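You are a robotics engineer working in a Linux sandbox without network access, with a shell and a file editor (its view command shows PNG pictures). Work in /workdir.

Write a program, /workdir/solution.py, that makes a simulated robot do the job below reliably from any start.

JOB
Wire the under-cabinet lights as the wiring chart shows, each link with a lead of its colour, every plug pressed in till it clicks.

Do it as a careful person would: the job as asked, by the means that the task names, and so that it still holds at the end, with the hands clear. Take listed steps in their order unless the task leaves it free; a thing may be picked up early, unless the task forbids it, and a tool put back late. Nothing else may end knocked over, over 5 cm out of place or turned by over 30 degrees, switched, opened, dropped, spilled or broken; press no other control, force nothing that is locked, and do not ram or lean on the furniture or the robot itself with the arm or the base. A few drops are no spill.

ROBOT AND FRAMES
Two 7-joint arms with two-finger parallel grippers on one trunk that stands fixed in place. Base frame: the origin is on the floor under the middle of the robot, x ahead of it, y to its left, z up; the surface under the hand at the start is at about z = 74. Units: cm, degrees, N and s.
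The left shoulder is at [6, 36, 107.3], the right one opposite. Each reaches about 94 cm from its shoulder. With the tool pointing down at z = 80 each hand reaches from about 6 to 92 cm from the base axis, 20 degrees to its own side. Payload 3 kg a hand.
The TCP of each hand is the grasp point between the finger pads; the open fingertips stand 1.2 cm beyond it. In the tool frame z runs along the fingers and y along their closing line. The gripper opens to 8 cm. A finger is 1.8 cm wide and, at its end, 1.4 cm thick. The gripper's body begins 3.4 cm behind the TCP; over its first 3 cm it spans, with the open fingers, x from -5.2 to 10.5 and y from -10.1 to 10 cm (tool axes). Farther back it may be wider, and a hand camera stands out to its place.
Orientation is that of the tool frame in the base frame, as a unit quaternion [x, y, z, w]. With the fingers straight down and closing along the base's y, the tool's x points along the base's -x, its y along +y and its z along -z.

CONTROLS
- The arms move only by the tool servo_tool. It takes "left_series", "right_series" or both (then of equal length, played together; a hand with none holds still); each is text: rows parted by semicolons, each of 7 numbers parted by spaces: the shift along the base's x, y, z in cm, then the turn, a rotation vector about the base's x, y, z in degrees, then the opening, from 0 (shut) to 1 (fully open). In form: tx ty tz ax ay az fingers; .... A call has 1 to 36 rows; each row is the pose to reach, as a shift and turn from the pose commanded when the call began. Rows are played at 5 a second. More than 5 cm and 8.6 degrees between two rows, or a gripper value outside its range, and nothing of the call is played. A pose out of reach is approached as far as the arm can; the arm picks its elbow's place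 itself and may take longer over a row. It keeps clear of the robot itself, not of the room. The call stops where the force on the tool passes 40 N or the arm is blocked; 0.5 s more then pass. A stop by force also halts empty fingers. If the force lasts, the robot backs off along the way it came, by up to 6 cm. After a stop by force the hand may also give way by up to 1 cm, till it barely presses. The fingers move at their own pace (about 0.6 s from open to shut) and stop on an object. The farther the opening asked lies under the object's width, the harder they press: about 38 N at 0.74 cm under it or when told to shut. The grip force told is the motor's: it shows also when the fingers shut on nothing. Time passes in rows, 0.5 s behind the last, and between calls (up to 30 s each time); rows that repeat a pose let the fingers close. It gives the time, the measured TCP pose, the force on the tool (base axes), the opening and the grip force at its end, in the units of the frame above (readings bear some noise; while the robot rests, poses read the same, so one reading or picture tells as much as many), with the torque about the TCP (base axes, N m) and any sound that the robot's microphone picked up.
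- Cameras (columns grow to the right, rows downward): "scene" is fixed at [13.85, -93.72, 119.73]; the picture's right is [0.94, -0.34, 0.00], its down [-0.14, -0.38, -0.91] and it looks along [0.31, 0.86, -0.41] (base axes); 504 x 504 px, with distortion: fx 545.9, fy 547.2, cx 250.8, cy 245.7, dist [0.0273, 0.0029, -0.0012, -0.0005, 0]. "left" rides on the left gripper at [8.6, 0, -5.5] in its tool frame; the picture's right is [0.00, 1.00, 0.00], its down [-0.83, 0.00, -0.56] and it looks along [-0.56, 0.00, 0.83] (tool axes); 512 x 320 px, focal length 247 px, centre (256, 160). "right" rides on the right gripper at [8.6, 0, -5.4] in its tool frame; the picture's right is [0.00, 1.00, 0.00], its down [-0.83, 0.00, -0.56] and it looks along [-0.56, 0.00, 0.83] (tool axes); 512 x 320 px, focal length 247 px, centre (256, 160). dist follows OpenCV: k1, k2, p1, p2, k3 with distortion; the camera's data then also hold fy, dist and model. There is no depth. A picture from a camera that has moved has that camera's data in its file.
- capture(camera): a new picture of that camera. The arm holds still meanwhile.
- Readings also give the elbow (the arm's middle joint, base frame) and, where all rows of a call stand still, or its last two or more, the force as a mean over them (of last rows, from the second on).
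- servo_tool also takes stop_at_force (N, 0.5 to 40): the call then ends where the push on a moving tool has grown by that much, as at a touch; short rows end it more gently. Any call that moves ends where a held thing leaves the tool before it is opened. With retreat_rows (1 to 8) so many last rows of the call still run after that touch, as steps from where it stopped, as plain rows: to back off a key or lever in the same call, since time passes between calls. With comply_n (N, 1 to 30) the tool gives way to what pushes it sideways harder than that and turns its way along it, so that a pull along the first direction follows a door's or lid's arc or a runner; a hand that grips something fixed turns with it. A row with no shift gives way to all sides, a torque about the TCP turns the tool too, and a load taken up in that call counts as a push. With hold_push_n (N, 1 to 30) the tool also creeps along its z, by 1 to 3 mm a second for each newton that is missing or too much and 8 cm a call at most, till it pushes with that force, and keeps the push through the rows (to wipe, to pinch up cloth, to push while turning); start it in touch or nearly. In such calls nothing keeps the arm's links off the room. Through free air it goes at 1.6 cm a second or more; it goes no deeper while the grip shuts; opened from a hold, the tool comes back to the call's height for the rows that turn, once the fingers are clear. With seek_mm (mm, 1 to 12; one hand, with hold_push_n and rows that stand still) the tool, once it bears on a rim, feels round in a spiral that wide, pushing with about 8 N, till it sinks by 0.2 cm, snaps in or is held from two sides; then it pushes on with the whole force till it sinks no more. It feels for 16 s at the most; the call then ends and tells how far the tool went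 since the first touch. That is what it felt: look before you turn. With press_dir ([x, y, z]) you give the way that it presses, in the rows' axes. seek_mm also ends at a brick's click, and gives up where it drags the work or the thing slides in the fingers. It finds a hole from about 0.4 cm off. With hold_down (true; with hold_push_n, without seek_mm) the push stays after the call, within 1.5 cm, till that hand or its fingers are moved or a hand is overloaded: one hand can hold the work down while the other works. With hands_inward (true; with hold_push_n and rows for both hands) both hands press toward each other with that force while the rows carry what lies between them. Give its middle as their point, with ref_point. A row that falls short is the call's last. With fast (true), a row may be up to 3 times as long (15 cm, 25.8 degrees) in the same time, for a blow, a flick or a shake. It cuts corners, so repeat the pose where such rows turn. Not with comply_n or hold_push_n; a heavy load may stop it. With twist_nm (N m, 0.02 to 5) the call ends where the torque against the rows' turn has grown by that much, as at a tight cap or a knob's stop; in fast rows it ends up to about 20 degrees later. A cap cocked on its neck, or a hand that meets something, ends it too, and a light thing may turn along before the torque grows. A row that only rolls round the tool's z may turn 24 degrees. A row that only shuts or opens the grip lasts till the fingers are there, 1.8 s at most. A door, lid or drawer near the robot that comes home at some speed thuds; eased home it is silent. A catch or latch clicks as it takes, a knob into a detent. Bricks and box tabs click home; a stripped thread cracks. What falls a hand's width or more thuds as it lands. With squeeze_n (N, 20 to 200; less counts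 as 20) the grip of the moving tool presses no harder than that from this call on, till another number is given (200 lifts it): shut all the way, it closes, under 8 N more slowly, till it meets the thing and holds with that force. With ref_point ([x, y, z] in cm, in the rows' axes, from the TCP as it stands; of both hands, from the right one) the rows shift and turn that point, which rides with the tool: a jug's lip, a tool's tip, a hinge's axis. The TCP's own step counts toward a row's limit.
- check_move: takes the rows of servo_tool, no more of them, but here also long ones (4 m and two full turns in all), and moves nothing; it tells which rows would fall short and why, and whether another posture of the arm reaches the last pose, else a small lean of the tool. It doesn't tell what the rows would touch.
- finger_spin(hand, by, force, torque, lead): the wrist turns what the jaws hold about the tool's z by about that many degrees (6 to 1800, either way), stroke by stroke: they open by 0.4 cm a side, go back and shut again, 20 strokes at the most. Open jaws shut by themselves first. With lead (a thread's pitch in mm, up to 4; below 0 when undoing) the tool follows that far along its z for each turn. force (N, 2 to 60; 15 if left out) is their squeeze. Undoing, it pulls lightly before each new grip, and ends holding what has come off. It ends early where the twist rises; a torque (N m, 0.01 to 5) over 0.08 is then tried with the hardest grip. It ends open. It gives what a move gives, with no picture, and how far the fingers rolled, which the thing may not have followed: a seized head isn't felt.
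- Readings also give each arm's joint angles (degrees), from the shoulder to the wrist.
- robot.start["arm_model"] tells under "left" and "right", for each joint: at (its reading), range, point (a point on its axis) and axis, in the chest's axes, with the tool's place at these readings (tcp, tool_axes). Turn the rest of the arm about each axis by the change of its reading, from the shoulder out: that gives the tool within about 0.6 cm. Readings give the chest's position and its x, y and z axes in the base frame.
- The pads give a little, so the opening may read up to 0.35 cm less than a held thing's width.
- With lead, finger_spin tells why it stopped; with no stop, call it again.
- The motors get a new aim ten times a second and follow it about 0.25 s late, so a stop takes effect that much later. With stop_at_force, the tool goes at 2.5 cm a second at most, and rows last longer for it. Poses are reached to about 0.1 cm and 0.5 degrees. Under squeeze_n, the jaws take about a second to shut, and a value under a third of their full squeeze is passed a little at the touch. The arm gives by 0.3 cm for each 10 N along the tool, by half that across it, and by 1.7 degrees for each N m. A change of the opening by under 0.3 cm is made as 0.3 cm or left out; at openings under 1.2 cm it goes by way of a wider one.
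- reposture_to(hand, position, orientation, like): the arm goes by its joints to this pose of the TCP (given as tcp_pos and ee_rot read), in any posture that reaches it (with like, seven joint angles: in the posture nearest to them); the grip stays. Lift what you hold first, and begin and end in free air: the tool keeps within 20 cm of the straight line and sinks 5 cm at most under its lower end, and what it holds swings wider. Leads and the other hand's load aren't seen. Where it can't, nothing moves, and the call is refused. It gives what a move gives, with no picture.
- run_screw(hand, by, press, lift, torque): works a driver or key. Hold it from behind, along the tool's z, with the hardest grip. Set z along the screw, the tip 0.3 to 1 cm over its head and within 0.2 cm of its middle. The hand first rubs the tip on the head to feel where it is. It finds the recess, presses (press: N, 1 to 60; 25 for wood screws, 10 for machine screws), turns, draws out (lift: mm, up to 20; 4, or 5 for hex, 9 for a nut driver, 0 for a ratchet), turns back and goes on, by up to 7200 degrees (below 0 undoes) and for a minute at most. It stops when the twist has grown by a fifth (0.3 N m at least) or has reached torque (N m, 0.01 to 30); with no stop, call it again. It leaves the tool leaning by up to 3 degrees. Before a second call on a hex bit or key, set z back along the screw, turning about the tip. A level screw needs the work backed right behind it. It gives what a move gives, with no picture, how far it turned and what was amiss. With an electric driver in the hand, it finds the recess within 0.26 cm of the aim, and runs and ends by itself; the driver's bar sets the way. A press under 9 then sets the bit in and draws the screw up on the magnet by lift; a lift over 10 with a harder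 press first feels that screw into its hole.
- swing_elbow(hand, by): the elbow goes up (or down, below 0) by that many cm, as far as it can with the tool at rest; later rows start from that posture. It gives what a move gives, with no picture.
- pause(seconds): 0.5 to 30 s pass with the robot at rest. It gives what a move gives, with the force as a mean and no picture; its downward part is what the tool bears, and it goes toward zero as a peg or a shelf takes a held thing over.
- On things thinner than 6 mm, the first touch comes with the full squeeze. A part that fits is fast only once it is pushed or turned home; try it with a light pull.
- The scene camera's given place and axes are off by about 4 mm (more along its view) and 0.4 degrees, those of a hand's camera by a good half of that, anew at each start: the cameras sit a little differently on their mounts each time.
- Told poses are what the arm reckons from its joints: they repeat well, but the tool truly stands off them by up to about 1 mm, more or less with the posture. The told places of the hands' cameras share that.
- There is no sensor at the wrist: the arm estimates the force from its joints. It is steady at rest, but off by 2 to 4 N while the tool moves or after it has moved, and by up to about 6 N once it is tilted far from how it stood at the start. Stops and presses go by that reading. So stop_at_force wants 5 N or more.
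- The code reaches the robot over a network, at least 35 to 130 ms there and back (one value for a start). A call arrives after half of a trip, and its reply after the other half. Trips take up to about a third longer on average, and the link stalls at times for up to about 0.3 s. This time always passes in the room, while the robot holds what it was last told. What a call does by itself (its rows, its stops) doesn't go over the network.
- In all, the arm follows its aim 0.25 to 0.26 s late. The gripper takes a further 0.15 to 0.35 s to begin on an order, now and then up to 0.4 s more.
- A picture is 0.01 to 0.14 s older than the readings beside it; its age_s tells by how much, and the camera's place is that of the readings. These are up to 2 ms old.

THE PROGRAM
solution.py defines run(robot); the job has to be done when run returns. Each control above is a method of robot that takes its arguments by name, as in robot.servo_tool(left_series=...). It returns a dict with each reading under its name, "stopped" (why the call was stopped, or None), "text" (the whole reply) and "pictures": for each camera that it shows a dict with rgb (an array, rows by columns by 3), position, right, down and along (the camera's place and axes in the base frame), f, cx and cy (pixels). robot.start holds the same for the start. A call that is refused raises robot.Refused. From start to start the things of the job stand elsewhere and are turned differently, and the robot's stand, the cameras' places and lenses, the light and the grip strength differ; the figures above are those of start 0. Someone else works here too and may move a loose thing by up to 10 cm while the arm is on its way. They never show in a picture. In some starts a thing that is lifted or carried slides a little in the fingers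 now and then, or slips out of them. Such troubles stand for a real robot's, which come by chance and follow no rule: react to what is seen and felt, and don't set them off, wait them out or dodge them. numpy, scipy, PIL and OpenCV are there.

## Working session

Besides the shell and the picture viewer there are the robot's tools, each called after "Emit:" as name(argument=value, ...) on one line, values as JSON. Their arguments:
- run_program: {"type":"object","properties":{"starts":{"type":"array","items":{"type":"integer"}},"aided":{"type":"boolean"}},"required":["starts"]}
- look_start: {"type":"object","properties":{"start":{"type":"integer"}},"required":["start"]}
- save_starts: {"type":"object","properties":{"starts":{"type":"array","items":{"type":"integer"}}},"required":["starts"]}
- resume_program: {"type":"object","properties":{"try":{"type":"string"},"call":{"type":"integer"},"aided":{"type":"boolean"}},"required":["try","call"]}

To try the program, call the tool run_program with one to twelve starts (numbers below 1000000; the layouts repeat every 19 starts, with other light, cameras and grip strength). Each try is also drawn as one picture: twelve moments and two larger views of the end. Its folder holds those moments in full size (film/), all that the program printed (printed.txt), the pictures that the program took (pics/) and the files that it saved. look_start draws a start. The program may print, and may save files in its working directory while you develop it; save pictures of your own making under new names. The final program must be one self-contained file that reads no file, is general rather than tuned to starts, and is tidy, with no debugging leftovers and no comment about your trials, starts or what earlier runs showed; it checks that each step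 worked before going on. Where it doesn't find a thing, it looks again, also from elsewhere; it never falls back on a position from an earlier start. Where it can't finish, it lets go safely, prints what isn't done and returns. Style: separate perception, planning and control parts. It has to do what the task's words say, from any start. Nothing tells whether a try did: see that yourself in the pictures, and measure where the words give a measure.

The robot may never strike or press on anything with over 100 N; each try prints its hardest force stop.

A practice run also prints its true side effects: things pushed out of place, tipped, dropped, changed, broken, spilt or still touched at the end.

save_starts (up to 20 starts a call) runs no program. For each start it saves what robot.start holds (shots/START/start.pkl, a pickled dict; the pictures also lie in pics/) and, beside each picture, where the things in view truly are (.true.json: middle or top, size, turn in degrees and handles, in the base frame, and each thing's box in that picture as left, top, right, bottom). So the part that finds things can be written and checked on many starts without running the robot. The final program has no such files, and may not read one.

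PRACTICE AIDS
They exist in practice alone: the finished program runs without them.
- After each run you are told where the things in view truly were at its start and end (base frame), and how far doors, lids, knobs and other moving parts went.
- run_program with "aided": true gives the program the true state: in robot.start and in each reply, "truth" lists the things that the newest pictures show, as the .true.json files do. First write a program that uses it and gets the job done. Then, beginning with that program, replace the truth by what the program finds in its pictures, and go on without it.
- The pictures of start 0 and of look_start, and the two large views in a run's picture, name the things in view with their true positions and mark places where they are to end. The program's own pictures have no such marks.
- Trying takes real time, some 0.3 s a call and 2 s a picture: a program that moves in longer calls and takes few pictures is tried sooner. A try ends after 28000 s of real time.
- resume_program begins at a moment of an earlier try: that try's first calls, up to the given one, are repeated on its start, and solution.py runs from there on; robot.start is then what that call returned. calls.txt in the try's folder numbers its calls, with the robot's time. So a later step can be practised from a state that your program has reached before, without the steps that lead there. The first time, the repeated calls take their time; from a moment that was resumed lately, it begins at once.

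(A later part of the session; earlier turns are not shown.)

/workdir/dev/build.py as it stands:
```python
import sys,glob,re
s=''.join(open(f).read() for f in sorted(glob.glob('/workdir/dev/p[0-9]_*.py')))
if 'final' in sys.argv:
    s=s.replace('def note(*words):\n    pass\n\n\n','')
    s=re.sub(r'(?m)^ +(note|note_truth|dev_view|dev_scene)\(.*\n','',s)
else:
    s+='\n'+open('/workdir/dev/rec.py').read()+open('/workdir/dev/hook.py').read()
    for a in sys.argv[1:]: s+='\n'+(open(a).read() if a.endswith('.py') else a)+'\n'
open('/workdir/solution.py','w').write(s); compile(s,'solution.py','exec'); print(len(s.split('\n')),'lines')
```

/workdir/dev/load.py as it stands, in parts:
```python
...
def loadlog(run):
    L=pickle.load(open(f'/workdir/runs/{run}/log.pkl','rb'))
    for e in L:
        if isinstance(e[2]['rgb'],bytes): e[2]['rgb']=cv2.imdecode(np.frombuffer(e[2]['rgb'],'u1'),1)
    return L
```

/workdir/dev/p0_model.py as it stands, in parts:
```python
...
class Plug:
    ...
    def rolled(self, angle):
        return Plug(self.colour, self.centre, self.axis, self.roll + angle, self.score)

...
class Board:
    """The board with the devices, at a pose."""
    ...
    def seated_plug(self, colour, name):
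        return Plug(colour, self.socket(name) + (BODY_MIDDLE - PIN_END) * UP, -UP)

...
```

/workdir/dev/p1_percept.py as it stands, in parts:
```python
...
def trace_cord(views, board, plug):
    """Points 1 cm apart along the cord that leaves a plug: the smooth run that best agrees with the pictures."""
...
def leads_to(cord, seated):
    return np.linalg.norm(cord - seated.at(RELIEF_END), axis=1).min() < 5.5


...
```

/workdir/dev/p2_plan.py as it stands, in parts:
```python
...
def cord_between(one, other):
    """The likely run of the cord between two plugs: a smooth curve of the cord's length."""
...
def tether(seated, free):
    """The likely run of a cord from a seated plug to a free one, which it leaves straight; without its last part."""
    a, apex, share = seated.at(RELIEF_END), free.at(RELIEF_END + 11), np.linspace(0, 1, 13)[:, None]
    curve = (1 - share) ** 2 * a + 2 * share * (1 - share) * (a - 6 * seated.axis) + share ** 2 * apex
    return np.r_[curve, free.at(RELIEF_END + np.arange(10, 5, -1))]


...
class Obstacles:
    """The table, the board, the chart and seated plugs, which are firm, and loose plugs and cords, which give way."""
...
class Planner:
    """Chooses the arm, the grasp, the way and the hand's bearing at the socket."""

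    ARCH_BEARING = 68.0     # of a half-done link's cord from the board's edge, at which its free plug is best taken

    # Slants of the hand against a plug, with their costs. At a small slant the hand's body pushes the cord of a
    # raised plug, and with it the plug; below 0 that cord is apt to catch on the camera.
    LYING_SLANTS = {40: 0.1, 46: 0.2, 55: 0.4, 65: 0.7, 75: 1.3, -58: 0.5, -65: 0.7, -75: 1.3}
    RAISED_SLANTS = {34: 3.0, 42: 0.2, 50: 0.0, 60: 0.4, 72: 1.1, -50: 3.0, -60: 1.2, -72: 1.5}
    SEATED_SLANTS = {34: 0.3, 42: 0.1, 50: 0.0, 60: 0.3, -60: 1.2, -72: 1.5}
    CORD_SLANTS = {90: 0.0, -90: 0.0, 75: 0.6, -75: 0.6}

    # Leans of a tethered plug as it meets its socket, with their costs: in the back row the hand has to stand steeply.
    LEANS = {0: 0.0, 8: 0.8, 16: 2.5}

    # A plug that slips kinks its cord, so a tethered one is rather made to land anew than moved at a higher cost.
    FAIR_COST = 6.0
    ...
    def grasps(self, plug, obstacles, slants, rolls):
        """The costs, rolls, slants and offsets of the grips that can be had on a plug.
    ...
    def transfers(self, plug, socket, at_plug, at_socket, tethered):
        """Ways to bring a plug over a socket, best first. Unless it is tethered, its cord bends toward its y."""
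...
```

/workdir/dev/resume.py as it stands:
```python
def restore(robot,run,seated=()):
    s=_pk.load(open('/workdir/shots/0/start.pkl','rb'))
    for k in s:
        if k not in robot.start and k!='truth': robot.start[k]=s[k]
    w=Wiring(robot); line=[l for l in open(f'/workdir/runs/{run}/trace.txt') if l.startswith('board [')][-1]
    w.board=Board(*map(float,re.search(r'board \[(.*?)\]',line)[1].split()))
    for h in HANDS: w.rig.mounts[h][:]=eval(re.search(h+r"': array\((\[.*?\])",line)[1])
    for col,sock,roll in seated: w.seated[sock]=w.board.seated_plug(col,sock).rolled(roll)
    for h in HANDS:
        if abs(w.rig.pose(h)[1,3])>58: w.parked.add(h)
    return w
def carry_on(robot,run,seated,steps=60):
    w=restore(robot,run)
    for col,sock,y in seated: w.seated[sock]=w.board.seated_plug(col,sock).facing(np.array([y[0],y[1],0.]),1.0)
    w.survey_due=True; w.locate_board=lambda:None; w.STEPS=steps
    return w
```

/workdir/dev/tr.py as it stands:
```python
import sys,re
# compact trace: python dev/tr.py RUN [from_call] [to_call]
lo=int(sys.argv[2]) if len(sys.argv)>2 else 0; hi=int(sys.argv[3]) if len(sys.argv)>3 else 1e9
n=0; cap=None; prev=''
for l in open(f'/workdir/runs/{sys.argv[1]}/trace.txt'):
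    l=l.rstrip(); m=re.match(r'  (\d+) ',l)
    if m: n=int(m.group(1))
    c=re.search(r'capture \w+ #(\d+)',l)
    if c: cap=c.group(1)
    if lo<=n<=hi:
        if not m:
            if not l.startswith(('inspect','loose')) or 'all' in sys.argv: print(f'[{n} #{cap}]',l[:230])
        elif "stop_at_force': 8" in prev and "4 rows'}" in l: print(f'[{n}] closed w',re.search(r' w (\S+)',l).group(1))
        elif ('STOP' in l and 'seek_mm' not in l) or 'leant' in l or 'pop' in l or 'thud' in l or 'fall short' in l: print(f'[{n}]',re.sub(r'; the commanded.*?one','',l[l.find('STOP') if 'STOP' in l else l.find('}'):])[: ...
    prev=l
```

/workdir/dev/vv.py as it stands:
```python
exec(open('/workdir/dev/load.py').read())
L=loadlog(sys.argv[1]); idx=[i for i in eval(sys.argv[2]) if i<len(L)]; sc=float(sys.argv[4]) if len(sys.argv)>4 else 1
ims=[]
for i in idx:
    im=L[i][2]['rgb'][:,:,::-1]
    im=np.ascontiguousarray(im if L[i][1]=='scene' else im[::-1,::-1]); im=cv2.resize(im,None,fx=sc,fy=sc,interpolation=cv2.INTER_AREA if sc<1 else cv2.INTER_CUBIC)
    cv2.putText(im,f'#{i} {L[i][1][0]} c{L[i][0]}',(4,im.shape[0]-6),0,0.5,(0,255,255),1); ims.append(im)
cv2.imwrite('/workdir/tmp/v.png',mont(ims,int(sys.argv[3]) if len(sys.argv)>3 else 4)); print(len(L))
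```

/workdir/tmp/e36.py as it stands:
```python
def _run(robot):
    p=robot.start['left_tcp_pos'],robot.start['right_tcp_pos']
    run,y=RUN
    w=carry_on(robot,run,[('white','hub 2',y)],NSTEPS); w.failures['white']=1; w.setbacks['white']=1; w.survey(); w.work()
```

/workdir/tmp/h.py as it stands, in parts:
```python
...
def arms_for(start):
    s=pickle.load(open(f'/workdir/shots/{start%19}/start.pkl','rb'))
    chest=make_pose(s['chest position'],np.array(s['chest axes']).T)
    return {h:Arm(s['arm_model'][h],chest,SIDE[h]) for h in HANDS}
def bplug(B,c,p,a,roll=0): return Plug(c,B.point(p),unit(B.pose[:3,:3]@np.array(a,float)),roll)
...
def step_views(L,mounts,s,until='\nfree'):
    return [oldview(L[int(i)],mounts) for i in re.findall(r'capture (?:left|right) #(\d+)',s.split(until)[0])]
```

```bash
cd /workdir && python dev/tr.py 052_start150 | grep -v "   near" | cut -c1-330
```

```text
[14 #3] ===== ('white', 'hub 2', 'range IN') 1
[25 #7] free [([-4.9, -1.7, 0.7], [0.92, -0.38, 0.0], -1, 0.99), ([-3.3, 2.8, 0.7], [0.86, -0.5, 0.05], -9, 0.96), ([-1.6, -8.5, 1.0], [-0.26, -0.96, -0.06], -31, 0.91)]
[25 #7] truth white barrel plug [58.4, -2.5, 75.0] yaw -25.0 tilt 86 | err [-0.02  0.07 -0.01] mine az -105 tilt 86
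[25 #7] RESEAT [-0.77 -0.64  0.  ]
[28 #7] transfer left 1.25 slant 42 offset 0.75 droll 90 grasp z [ 0.51  0.43 -0.74] end z [ 0.58  0.33 -0.74] 63 goal y [-0.87 -0.5   0.  ] lean 0
[33] } t=516/67 [63.32, 2.96, 82.55] w 1.26 F [-1.4, 0.7, -1.6] q [-86, -71, 118, 106, 29, 32, 71]  heard: pop
[36 #8] seek [-0.03 -0.03 -0.02] turned 0.9 w 1.26 True True
[40] STOP stopped in row 9 (left hand): the force on the tool changed by as much as was asked; the commanded pose now lies on the row's line, as far along as the tool got
[40 #8] regrip [ 0.08 -0.01 -0.02] 1
[62 #14] ===== ('white', 'hub 2', 'range IN') 2
[74 #18] free [([-3.3, 2.7, 0.6], [0.87, -0.49, 0.02], 2, 0.96), ([-4.9, -1.7, 0.6], [0.93, -0.37, 0.0], 88, 0.92), ([-4.8, -6.5, 1.0], [-0.64, -0.77, -0.04], 46, 0.91)]
[74 #18] truth white barrel plug [55.4, -0.5, 74.9] yaw -42.0 tilt 89 | err [-0.11  0.02  0.11] mine az -130 tilt 88
[74 #18] RESEAT [-0.87 -0.5   0.  ]
[77 #18] transfer left 3.45 slant 42 offset 0.75 droll 90 grasp z [ 0.58  0.33 -0.74] end z [ 0.66  0.12 -0.74] 41 goal y [-0.98 -0.17  0.  ] lean 0
[82] } t=608/177 [63.21, 3.09, 82.49] w 1.26 F [-1.5, 1.4, -1.4] q [-86, -68, 120, 111, 34, 21, 58]  heard: pop
[85 #19] seek [ 0.   -0.03 -0.09] turned 0.9 w 1.26 True True
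[89] STOP stopped in row 10 (left hand): the force on the tool changed by as much as was asked; the commanded pose now lies on the row's line, as far along as the tool got
[89 #19] regrip [ 0.04 -0.02 -0.01] 2
[111 #25] ===== ('white', 'hub 2', 'range IN') 3
[123 #29] free [([-3.3, 2.7, 0.6], [0.87, -0.5, 0.04], -8, 0.97), ([-4.7, -4.3, 1.0], [-0.72, -0.67, -0.16], -37, 0.9), ([-4.9, -1.8, 0.7], [0.9, -0.42, 0.07], -22, 0.85), ([6.5, 11.0, 11.5], [-0.36, 0.87, 0.34], 34, 0.63), ([-16.3, 4.0, 0.
[123 #29] truth white barrel plug [55.4, 1.7, 75.0] yaw -55.0 tilt 86 | err [-0.06  0.    0.07] mine az -137 tilt 81
[123 #29] RESEAT [-0.98 -0.17  0.  ]
[126 #29] transfer left 1.39 slant 34 offset 0.75 droll 90 grasp z [ 0.55  0.1  -0.83] end z [ 0.36  0.43 -0.83] 40 goal y [-0.64 -0.77  0.  ] lean 0
[131] } t=712/292 [63.13, 3.29, 82.53] w 1.26 F [-0.8, -0.1, -4.1] q [-101, -51, 136, 116, 32, 6, 31]  heard: pop
[134 #30] seek [-0.01 -0.08 -0.08] turned 1.3 w 1.26 True True
[138] STOP stopped in row 10 (left hand): the force on the tool changed by as much as was asked; the commanded pose now lies on the row's line, as far along as the tool got
[138 #30] regrip [ 0.08  0.   -0.06] 3
```

View /workdir/runs/052_start150/film.png

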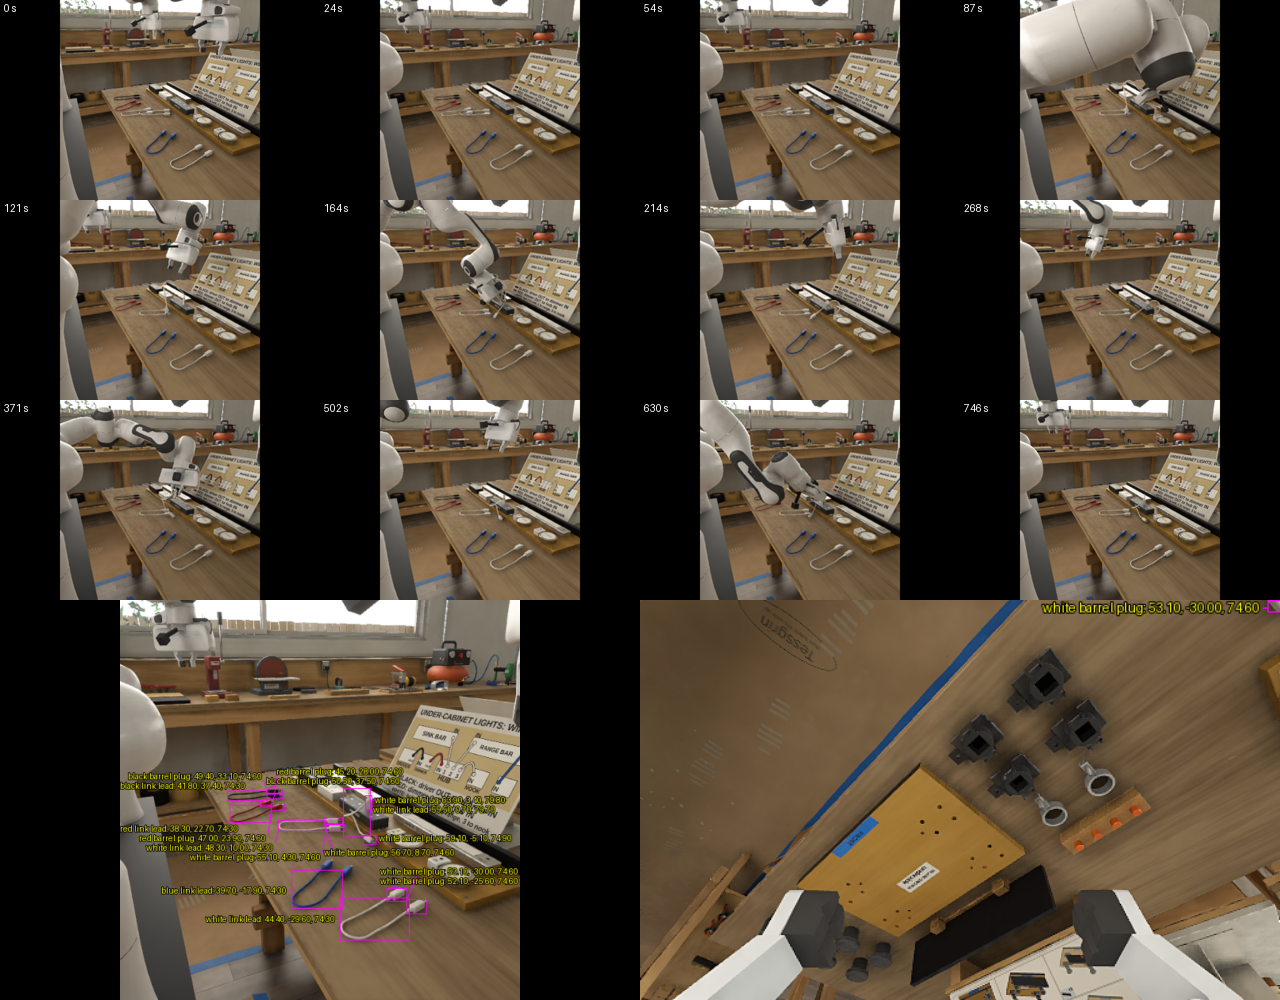

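```bash
cd /workdir && cat tmp/h.py; cat dev/load.py; cat dev/rec.py | head -80; cat dev/hook.py; grep "^board" runs/050_start150/trace.txt; ls runs/052_start150 | head; ls tmp/t7* tmp/t8* 2>/dev/null
```

```text
exec(open('/workdir/dev/load.py').read())
import re,collections
def arms_for(start):
    s=pickle.load(open(f'/workdir/shots/{start%19}/start.pkl','rb'))
    chest=make_pose(s['chest position'],np.array(s['chest axes']).T)
    return {h:Arm(s['arm_model'][h],chest,SIDE[h]) for h in HANDS}
def bplug(B,c,p,a,roll=0): return Plug(c,B.point(p),unit(B.pose[:3,:3]@np.array(a,float)),roll)
FLAT=[(150,(60,5.92,74,0),[(-1.5,-8.6,0.9),(-0.21,-0.98,-0.05),-29]),(150,(60,5.92,74,0),[(-3.4,-7.0,1.1),(-0.34,-0.94,-0.06),-42]),
(150,(60,5.92,74,0),[(-4.3,-6.5,0.9),(-0.66,-0.75,-0.05),-38]),(105,(65,1,74,0),[(-6.7,-3.9,1.2),(-0.8,0.59,-0.11),15]),
(105,(65,1,74,0),[(-3.1,0.6,0.9),(-0.28,0.95,-0.12),2]),(105,(65,1,74,0),[(-6.2,-3.3,1.0),(-0.74,0.66,-0.13),14]),(105,(65,1,74,0),[(-3.5,6.4,0.8),(-0.1,0.99,-0.03),-12])]
def steps(run):
    t=open(f'/workdir/runs/{run}/trace.txt').read(); m=re.search(r'\nboard \[(.*?)\] \d+ \d+ (\{.*\})',t)
    B=Board(*np.array(m[1].split(),float)); mounts=eval(m[2],{'array':np.array}); return B,mounts,t.split('=====')[1:]
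def step_views(L,mounts,s,until='\nfree'):
    return [oldview(L[int(i)],mounts) for i in re.findall(r'capture (?:left|right) #(\d+)',s.split(until)[0])]
import sys,glob,pickle,json,numpy as np,cv2,time
np.set_printoptions(precision=2,suppress=True,linewidth=200)
for f in sorted(glob.glob('/workdir/dev/p[0-9]_*.py')): exec(compile(open(f).read(),f,'exec'))
def oldview(e,mounts):
    tag,h,p,st=e
    T=make_pose(st[h+'_tcp_pos'],Rotation.from_quat(st[h+'_ee_rot']).as_matrix())
    return View(p,h,T,st[h+'_gripper_width'],mounts[h])
def mont(ims, cols):
    h=max(i.shape[0] for i in ims); w=max(i.shape[1] for i in ims)
    M=np.zeros(((len(ims)+cols-1)//cols*h,cols*w,3),np.uint8)
    for k,i in enumerate(ims): M[(k//cols)*h:(k//cols)*h+i.shape[0],(k%cols)*w:(k%cols)*w+i.shape[1]]=i
    return M
def draw(v,plugs=(),board=None,txt='',sc=1,base=None):
    im=np.ascontiguousarray((v.rgb if base is None else base)[:,:,::-1]).copy()
    if sc!=1: im=cv2.resize(im,None,fx=sc,fy=sc,interpolation=cv2.INTER_CUBIC)
    P=lambda X: tuple(int(round(c)) for c in (v.project(X)[0]+.5)*sc-.5)
    if board is not None:
        for n in SOCKETS: cv2.circle(im,P(board.socket(n)),1,(0,255,0),-1)
    for p in plugs:
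        cv2.line(im,P(p.at(0)),P(p.at(4.8)),(0,200,0),1); cv2.circle(im,P(p.at(0)),2,(255,0,255),-1)
        cv2.circle(im,P(p.at(1)),1,(0,255,255),-1);cv2.circle(im,P(p.at(3.6)),1,(0,255,255),-1)
    im=np.ascontiguousarray(im[::-1,::-1]); cv2.putText(im,txt,(5,im.shape[0]-8),0,0.5,(0,255,255),1); return im
def loadlog(run):
    L=pickle.load(open(f'/workdir/runs/{run}/log.pkl','rb'))
    for e in L:
        if isinstance(e[2]['rgb'],bytes): e[2]['rgb']=cv2.imdecode(np.frombuffer(e[2]['rgb'],'u1'),1)
    return L
# ---- development recorder (never part of the final program)
import pickle as _pk, time as _tm
class Rec:
    def __init__(s,robot):
        s._r=robot; s.start=robot.start; s.Refused=robot.Refused; s.log=[]; s.f=open('trace.txt','w'); s.t0=_tm.time(); s.truth=robot.start.get('truth'); s.n=0; s.st={k:v for k,v in robot.start.items() if k not in('pictures','text','arm_model')}
    def note(s,*a): print(*a,file=s.f,flush=True)
    def __getattr__(s,name):
        fn=getattr(s._r,name)
        def call(**kw):
            short={k:(('%d rows'%(v.count(';')+1)) if k.endswith('_series') else (np.round(v,1).tolist() if isinstance(v,list) else v)) for k,v in kw.items()}
            try: o=fn(**kw)
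            except s.Refused as e:
                s.note('  REFUSED',name,short,e); raise
            s.n+=1; s.st.update({k:v for k,v in o.items() if k not in('pictures','text','truth')})
            h=kw.get('hand') or kw.get('camera') or ('left' if 'left_series' in kw else 'right')
            if o.get('truth'): s.truth=o['truth']
            extra=[l for l in o['text'].split('\n') if l.startswith(('heard','the ')) or name=='check_move']
            if name=='check_move': s.note('  %d'%s.n,name,short,o['text'][:300].replace('\n',' | '))
            elif name=='capture': s.note('  %d'%s.n,name,h,'#%d'%len(s.log))
            else: s.note('  %d'%s.n,name,short,'t=%.0f/%.0f'%(o['time_s'],_tm.time()-s.t0),o.get(h+'_tcp_pos'),'w',o.get(h+'_gripper_width'),'F',o.get(h+'_contact_force'),'q',np.round(o.get(h+'_joint angles',[0])).astype(int).tolist(),'STOP '+o['stopped'] if o.get('stopped') else '',*extra)
            if o.get('truth') and name!='check_move':
                R=Rotation.from_quat(s.st[h+'_ee_rot']).as_matrix() if h!='scene' else None
                for t in o['truth']:
                    if R is not None and 'plug' in t['name'] and np.linalg.norm(np.array(t['centre'])-s.st[h+'_tcp_pos'])<5:
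                        e=(np.array(t['centre'])-s.st[h+'_tcp_pos'])@R; ti,ya=np.radians([t.get('tilt',0),t.get('yaw',0)+90])
                        a=np.array([np.sin(ti)*np.cos(ya),np.sin(ti)*np.sin(ya),-np.cos(ti)])@R
                        s.note('    near',t['centre'],'yaw',t.get('yaw'),'tilt',t.get('tilt'),'in tool',e.round(2))
            if name=='capture':
                p=dict(o['pictures'][kw['camera']]); 
                s.log.append((str(s.n),kw['camera'],p,dict(s.st,truth=o.get('truth'))))
            return o
        return call
    def save(s):
        for e in s.log:
            if not isinstance(e[2]['rgb'],bytes): e[2]['rgb']=cv2.imencode('.png',np.asarray(e[2]['rgb']))[1].tobytes()
        _pk.dump(s.log,open('log.pkl','wb'))
_run=run
def run(robot):
    global note,note_truth,dev_view,dev_scene
    np.set_printoptions(precision=2,suppress=True,linewidth=250)
    rec=Rec(robot); note=rec.note
    def note_truth(p):
        T=[t for t in (rec.truth or []) if 'plug' in t['name']]
        if T:
            t=min(T,key=lambda t:np.linalg.norm(p.at(2.4)-t['centre']))
            note('truth',t['name'],t['centre'],'yaw',t.get('yaw'),'tilt',t.get('tilt'),'| err',p.at(2.4)-t['centre'],'mine az %.0f tilt %.0f'%(np.degrees(np.arctan2(p.axis[1],p.axis[0])),np.degrees(np.arccos(-p.axis[2]))))
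    def dev_view(rig,h): rig.view(h)
    def dev_scene(rig): rig.call('capture',camera='scene')
    try: _run(rec)
    except Exception:
        import traceback; note(traceback.format_exc()); print(traceback.format_exc()[-600:])
    finally: rec.save()
board [60.    5.92 74.03 -0.04] 24 26 {'left': array([ 0.  , -0.33,  0.17,  0.19,  0.14, -0.05]), 'right': array([ 0.07, -0.25, -0.1 , -0.2 ,  0.23, -0.02])}
calls.txt
film
film.png
log.pkl
pics
printed.txt
solution.py
trace.txt
tmp/t7.py
tmp/t70.py
tmp/t71.py
tmp/t72.py
tmp/t73.py
tmp/t74.py
tmp/t75.py
tmp/t76.py
tmp/t8.py
```

```bash
cd /workdir && python dev/vv.py 052_start150 "[4,5,6,7,15,16,17,18]" 2 1.2
```

```text
31
```

View /workdir/tmp/v.png

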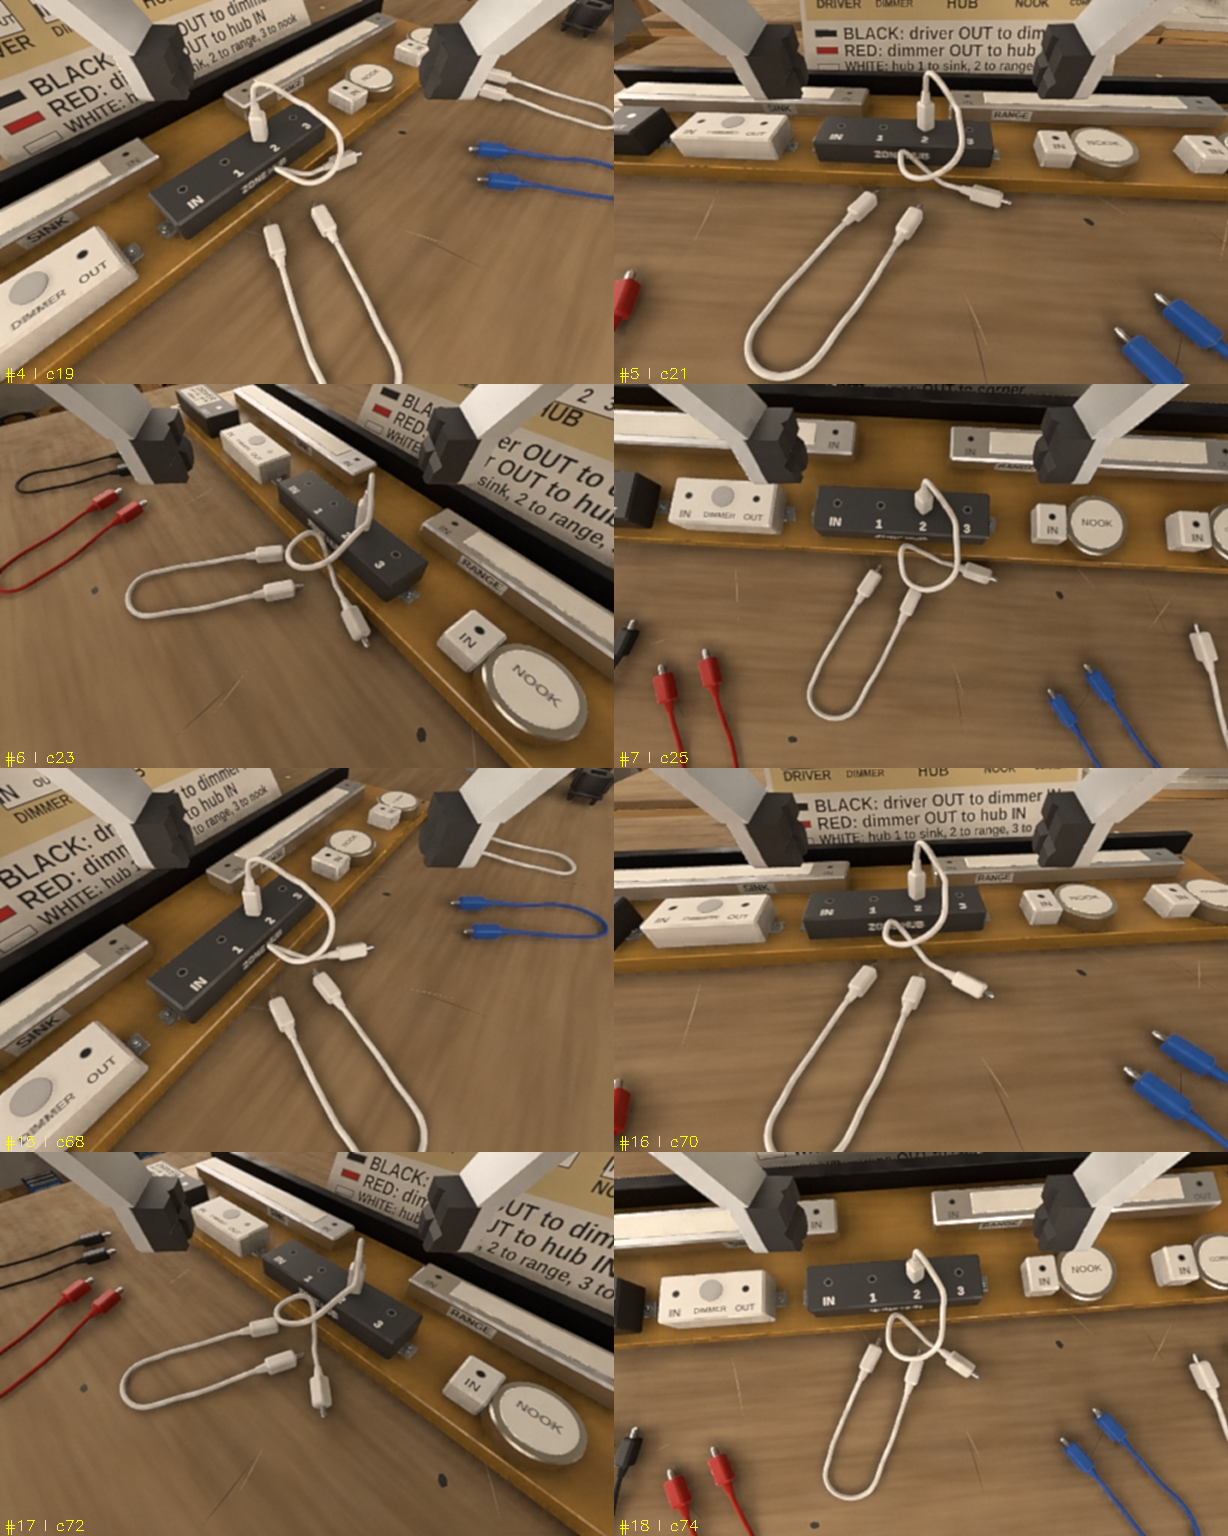

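```bash
cd /workdir && cat tmp/t74.py; echo ------; cat tmp/t75.py; echo ------; cat tmp/t76.py
```

```text
exec(open('/workdir/tmp/h.py').read())
Plug.lying=property(lambda s:False)
Planner.FAIR_COST=30
if len(sys.argv)>1: Planner.UPRIGHT_SLANTS.update({-88:2.0})
for st,b,(p,a,r) in FLAT:
    B=Board(*b); pl=bplug(B,'white',p,a,r); A=B.seated_plug('white','hub 2'); P=Planner(arms_for(st))
    O1=Obstacles(B,[A],[],[tether(A,pl)]); O2=Obstacles(B,[A])
    G=P.grasps(pl,O1,P.UPRIGHT_SLANTS,range(0,360,15))
    print(st,p,a,r,'grasps',[(round(g[0],1),int(g[1]),int(g[2]),float(g[3])) for g in sorted(G)[:6]])
    for sock in ('range IN','hub 3','nook IN','hub 1','hub IN'):
        t0=time.time(); T=P.transfers(pl,sock,O1,O2,True)
        print('   ',sock,len(T),[(t.entry.hand[0],round(t.entry.cost,1),round(np.degrees(np.arctan2(-t.grip[0,2],t.grip[2,2]))),t.leans) for t in T[:3]],'%.0fs'%(time.time()-t0))
------
# traced cord against the straight guess
exec(open('/workdir/tmp/h.py').read())
ims=[]
for run in sys.argv[1:]:
    B,mounts,S=steps(run); L=loadlog(run); n=0
    for s in S:
        fr=re.search(r'\nfree (\[.*)',s); m=re.search(r'mine az (\S+) tilt (\d+)',s); link=eval(re.match(r' (\(.*?\))',s)[1])
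        if not fr or not m or n>=6: continue
        F=[f for f in eval(fr[1]) if abs(np.degrees(np.arccos(-f[1][2]))-int(m[2]))<2 and f[0][2]<4]
        if not F: continue
        n+=1
        V=step_views(L,mounts,s); pl=bplug(B,link[0],*F[0][:3]); A=B.seated_plug(link[0],link[1]); t0=time.time()
        c=trace_cord(V,B,pl); dt=time.time()-t0
        dev=np.linalg.norm(c-pl.at(RELIEF_END+np.arange(21)),axis=1)
        print(run,link[1],'tilt',m[2],'dev at 4,6,8,10,12',dev[[4,6,8,10,12]].round(1),'end to seated %.1f'%np.linalg.norm(c[-1]-A.at(RELIEF_END)),'%.1fs'%dt)
        v=V[1]; im=np.ascontiguousarray(v.rgb[:,:,::-1]).copy()
        for q,col in ((c,(0,0,255)),(tether(A,pl),(255,128,0))):
            for p in v.project(q)[0]: cv2.circle(im,(int(p[0]),int(p[1])),2,col,-1)
        ims.append(im[::-1,::-1][:260,96:416])
cv2.imwrite('/workdir/tmp/v.png',mont(ims,6))
------
# brush of the grasps that were made, with the traced and the guessed cord
exec(open('/workdir/tmp/h.py').read())
import os
for run in sorted(sum(([os.path.basename(d) for d in glob.glob(f'/workdir/runs/{p}*')] for p in sys.argv[1:]),[])):
    try: B,mounts,S=steps(run); L=loadlog(run)
    except Exception as e: continue
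    for s in S:
        fr=re.search(r'\nfree (\[.*)',s); m=re.search(r'mine az (\S+) tilt (\d+)',s); link=eval(re.match(r' (\(.*?\))',s)[1])
        t=re.search(r'\ntransfer (\w+) (\S+) slant (\S+) offset (\S+).*?grasp z \[(.*?)\]',s)
        if not fr or not t or 'RESEAT' in s or 'LAY' in s: continue
        F=[f for f in eval(fr[1]) if f[1][2]<-0.25 and f[0][2]<4 and f[3]>0.7]
        if not F: continue
        V=step_views(L,mounts,s); pl=bplug(B,link[0],*F[0][:3]); A=B.seated_plug(link[0],link[1])
        c=trace_cord(V,B,pl); ok=np.linalg.norm(c[-1]-A.at(RELIEF_END))<5.5
        z=np.array(t[5].split(),float); g=grip_pose(float(t[3]),float(t[4]))
        frs=np.array([pl.frame(r) for r in range(0,360,3)]); k=((frs@g)[:,:3,2]@z).argmax(); f=frs[k]; tool=f@g
        P=np.array([tool]+[backed_off(f,tool,d) for d in (1.5,3.5,6,9)])
        out=[]
        for cord in (tether(A,pl),c[5:]):
            O=Obstacles(B,[A],[],[cord]); out.append('%.1f/%.1f'%(O.brush(P,APPROACH_WIDTH).max(),O._from_hand(P,APPROACH_WIDTH,O.cords).min()))
        w=re.search(r"stop_at_force': 8.*\n(?:    .*\n)*.* w (\S+)",s); sb=re.search('SETBACK (.*)',s)
        print(run,link[1],'tilt %.0f'%np.degrees(np.arccos(-pl.axis[2])),'s',t[3],'guess',out[0],'trace',out[1] if ok else '-',w and w[1],sb[1] if sb else '',flush=True)
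```

```bash
cd /workdir && cat > tmp/t77.py <<'E'
exec(open('/workdir/tmp/h.py').read())
Planner.FAIR_COST=30
run='052_start150'
t=open(f'/workdir/runs/050_start150/trace.txt').read(); m=re.search(r'\nboard \[(.*?)\] \d+ \d+ (\{.*\})',t)
B=Board(*np.array(m[1].split(),float)); mounts=eval(m[2],{'array':np.array}); S=open(f'/workdir/runs/{run}/trace.txt').read().split('=====')[1:]
L=loadlog(run)
for s in S:
    F=eval(re.search(r'\nfree (\[.*)',s)[1]); f=[f for f in F if f[1][0]<0 and f[0][2]<2][0]
    others=[bplug(B,'white',*g[:3]) for g in F if g[1][0]>0.8]
    V=step_views(L,mounts,s); pl=bplug(B,'white',*f[:3]); A=B.seated_plug('white','hub 2'); c=trace_cord(V,B,pl); P=Planner(arms_for(150))
    print(f,pl.lying,leads_to(c,A))
    for name,cord in (('trace',c[5:]),('guess',tether(A,pl))):
        O1=Obstacles(B,[A],others,[cord,cord_between(*others)]); O2=Obstacles(B,[A],others,[cord_between(*others)])
        G=P.grasps(pl.rolled(90*round(pl.roll/90)-pl.roll),O1,P.LYING_SLANTS,range(0,360,10))
        print(name,'grasps',[(round(g[0],1),int(g[1]),int(g[2])) for g in sorted(G)[:10]])
        for sock in ('range IN','hub 3','nook IN','hub 1'):
            t0=time.time(); T=P.transfers(pl,sock,O1,O2,True)
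            print('   ',sock,len(T),[(t.entry.hand[0],round(t.entry.cost,1),round(np.degrees(np.arctan2(-t.grip[0,2],t.grip[2,2]))),t.leans) for t in T[:3]],'%.0fs'%(time.time()-t0),flush=True)
E
python tmp/t77.py
```

```text
([-1.6, -8.5, 1.0], [-0.26, -0.96, -0.06], -31, 0.91) False True
trace grasps []
    range IN 0 [] 0s
    hub 3 0 [] 0s
    nook IN 0 [] 0s
    hub 1 0 [] 0s
guess grasps []
    range IN 0 [] 0s
    hub 3 0 [] 0s
    nook IN 0 [] 0s
    hub 1 0 [] 0s
([-4.8, -6.5, 1.0], [-0.64, -0.77, -0.04], 46, 0.91) False True
trace grasps [(np.float64(4.2), 90, 75), (np.float64(4.4), 100, 75), (np.float64(4.5), 100, 65), (np.float64(4.8), 270, -75)]
    range IN 0 [] 0s
    hub 3 0 [] 0s
    nook IN 0 [] 0s
    hub 1 0 [] 0s
guess grasps [(np.float64(1.7), 90, 75), (np.float64(1.7), 100, 65), (np.float64(2.1), 100, 75), (np.float64(2.7), 270, -75)]
    range IN 0 [] 0s
    hub 3 0 [] 0s
    nook IN 0 [] 0s
    hub 1 0 [] 0s
([-4.7, -4.3, 1.0], [-0.72, -0.67, -0.16], -37, 0.9) False True
trace grasps [(np.float64(7.5), 180, 65), (np.float64(7.8), 0, -75), (np.float64(7.8), 180, 75), (np.float64(8.4), 190, 65), (np.float64(9.1), 10, -75), (np.float64(9.1), 190, 75)]
    range IN 0 [] 0s
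    hub 3 0 [] 0s
    nook IN 0 [] 0s
    hub 1 0 [] 0s
guess grasps [(np.float64(6.8), 180, 65), (np.float64(7.4), 180, 75), (np.float64(7.4), 0, -75), (np.float64(7.9), 190, 65), (np.float64(8.8), 10, -75), (np.float64(8.8), 190, 75)]
    range IN 0 [] 0s
    hub 3 0 [] 0s
    nook IN 0 [] 0s
    hub 1 0 [] 0s
```

```bash
cd /workdir && cat > tmp/t78.py <<'E'
exec(open('/workdir/tmp/h.py').read())
Planner.FAIR_COST=30
Planner.RAISED_SLANTS.update({66:0.8,80:2.0,-66:1.3,-80:2.0,-88:2.5})
run='052_start150'
t=open(f'/workdir/runs/050_start150/trace.txt').read(); m=re.search(r'\nboard \[(.*?)\] \d+ \d+ (\{.*\})',t)
B=Board(*np.array(m[1].split(),float)); mounts=eval(m[2],{'array':np.array}); S=open(f'/workdir/runs/{run}/trace.txt').read().split('=====')[1:]
L=loadlog(run)
for s in S:
    F=eval(re.search(r'\nfree (\[.*)',s)[1]); f=[f for f in F if f[1][0]<0 and f[0][2]<2][0]
    others=[bplug(B,'white',*g[:3]) for g in F if g[1][0]>0.8]
    V=step_views(L,mounts,s); pl=bplug(B,'white',*f[:3]); A=B.seated_plug('white','hub 2'); c=trace_cord(V,B,pl); P=Planner(arms_for(150))
    print(f,pl.lying,leads_to(c,A))
    for name,cord in (('trace',c[5:]),):
        O1=Obstacles(B,[A],others,[cord,cord_between(*others)]); O2=Obstacles(B,[A],others,[cord_between(*others)])
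        G=P.grasps(pl,O1,P.RAISED_SLANTS,range(0,360,15))
        print(name,'grasps',[(round(float(g[0]),1),int(g[1]),int(g[2]),float(g[3])) for g in sorted(G)[:10]])
        for sock in ('range IN','hub 3','nook IN','hub 1'):
            t0=time.time(); T=P.transfers(pl,sock,O1,O2,True)
            print('   ',sock,len(T),[(t.entry.hand[0],round(float(t.entry.cost),1),round(np.degrees(np.arctan2(-t.grip[0,2],t.grip[2,2]))),bool(t.leans)) for t in T[:3]],'%.0fs'%(time.time()-t0),flush=True)
E
python tmp/t78.py
```

```text
([-1.6, -8.5, 1.0], [-0.26, -0.96, -0.06], -31, 0.91) False True
trace grasps []
    range IN 0 [] 1s
    hub 3 0 [] 1s
    nook IN 0 [] 1s
    hub 1 0 [] 1s
([-4.8, -6.5, 1.0], [-0.64, -0.77, -0.04], 46, 0.91) False True
trace grasps [(5.3, 315, -88, 0.55), (5.7, 135, 80, 0.55), (5.7, 315, -80, 0.55)]
    range IN 0 [] 1s
    hub 3 32 [('l', 6.6, -80, False), ('r', 6.6, -80, False), ('l', 6.7, -80, False)] 1s
    nook IN 30 [('l', 6.6, -80, False), ('r', 6.8, -80, False), ('l', 7.2, -88, True)] 1s
    hub 1 24 [('r', 6.7, -80, False), ('l', 7.1, -80, False), ('r', 7.4, -88, True)] 1s
([-4.7, -4.3, 1.0], [-0.72, -0.67, -0.16], -37, 0.9) False True
trace grasps [(11.6, 45, -80, 0.55), (11.6, 225, 80, 0.55)]
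    range IN 0 [] 1s
    hub 3 17 [('r', 12.4, -80, False), ('l', 12.5, -80, False), ('l', 12.7, -80, False)] 1s
    nook IN 17 [('l', 12.4, -80, False), ('r', 12.6, -80, False), ('l', 13.1, -80, True)] 1s
    hub 1 15 [('r', 12.3, -80, False), ('l', 12.6, -80, False), ('r', 13.1, -80, True)] 1s
```

```bash
cd /workdir && python - <<'E'
p='dev/p2_plan.py'; s=open(p).read()
s=s.replace("RAISED_SLANTS = {34: 3.0, 42: 0.2, 50: 0.0, 60: 0.4, 72: 1.1, -50: 3.0, -60: 1.2, -72: 1.5}","RAISED_SLANTS = {34: 3.0, 42: 0.2, 50: 0.0, 60: 0.4, 72: 1.1, 80: 2.0, -50: 3.0, -60: 1.2, -72: 1.5, -80: 2.0}")
open(p,'w').write(s)
E
python dev/build.py dev/resume.py tmp/e36.py "RUN=('050_start150',(-0.77,-0.64));NSTEPS=5"
```

```text
1844 lines
```

Emit:
resume_program(try="050_start150", call=205, aided=true)

```text
start 150: the program ran to its end; ended at 1074 s after 302 calls; force stops 0; side effects: none; picture: runs/053_start150/film.png
truly, at the start (base frame, cm): black link lead middle [41.8, 37.4, 74.3]; black barrel plug middle [50.5, 37.5, 74.6], turned -105.0 degrees; black barrel plug middle [49.4, 33.1, 74.6], turned -105.0 degrees; red link lead middle [38.3, 22.7, 74.3]; red barrel plug middle [45.2, 28.0, 74.6], turned -67.0 degrees; red barrel plug middle [47.0, 23.9, 74.6], turned -67.0 degrees; white link lead middle [40.1, 13.4, 74.3]; white barrel plug middle [48.8, 13.9, 74.6], turned -101.0 degrees; white barrel plug middle [47.9, 9.5, 74.7], turned -101.0 degrees; white link lead middle [48.3, 10.1, 74.3]; white barrel plug middle [56.9, 8.4, 74.6], turned -115.0 degrees; white barrel plug middle [55.0, 4.4, 74.6], turned -115.0 degrees; white link lead middle [44.4, -29.6, 74.3]; white barrel plug middle [52.1, -25.6, 74.6], turned -78.0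 degrees; white barrel plug middle [53.1, -30.0, 74.6], turned -77.0 degrees; blue link lead middle [39.7, -17.9, 74.3]
truly, at the end (base frame, cm): black link lead middle [41.8, 37.4, 74.3]; black barrel plug middle [50.5, 37.5, 74.6], turned -105.0 degrees; black barrel plug middle [49.4, 33.1, 74.6], turned -105.0 degrees; red link lead middle [38.3, 22.7, 74.3]; red barrel plug middle [45.2, 28.0, 74.6], turned -67.0 degrees; red barrel plug middle [47.0, 23.9, 74.6], turned -67.0 degrees; white link lead middle [69.9, 5.9, 78.2]; white barrel plug middle [68.2, 2.8, 76.4], turned 29.0 degrees; white barrel plug middle [63.9, 3.4, 79.8], turned -40.0 degrees; white link lead middle [48.3, 10.0, 74.3]; white barrel plug middle [56.7, 8.7, 74.6], turned -119.0 degrees; white barrel plug middle [55.1, 4.3, 74.6], turned -113.0 degrees; white link lead middle [44.4, -29.6, 74.3]; white barrel plug middle [52.1, -25.6, 74.6], turned -78.0 degrees; white barrel plug middle [53.1, -30.0, 74.6], turned -77.0 degrees; blue link lead middle [39.7, -17.9, 74.3]
The white link needs another try: the fingers hold no plug.
Not done: the white link between hub 2 and range IN.
Not done: the white link between hub 1 and sink IN.
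Not done: the white link between hub 3 and nook IN.
Not done: the red link between dimmer OUT and hub IN.
Not done: the black link between driver OUT and dimmer IN.
Not done: the blue link between corner IN and range OUT.
```

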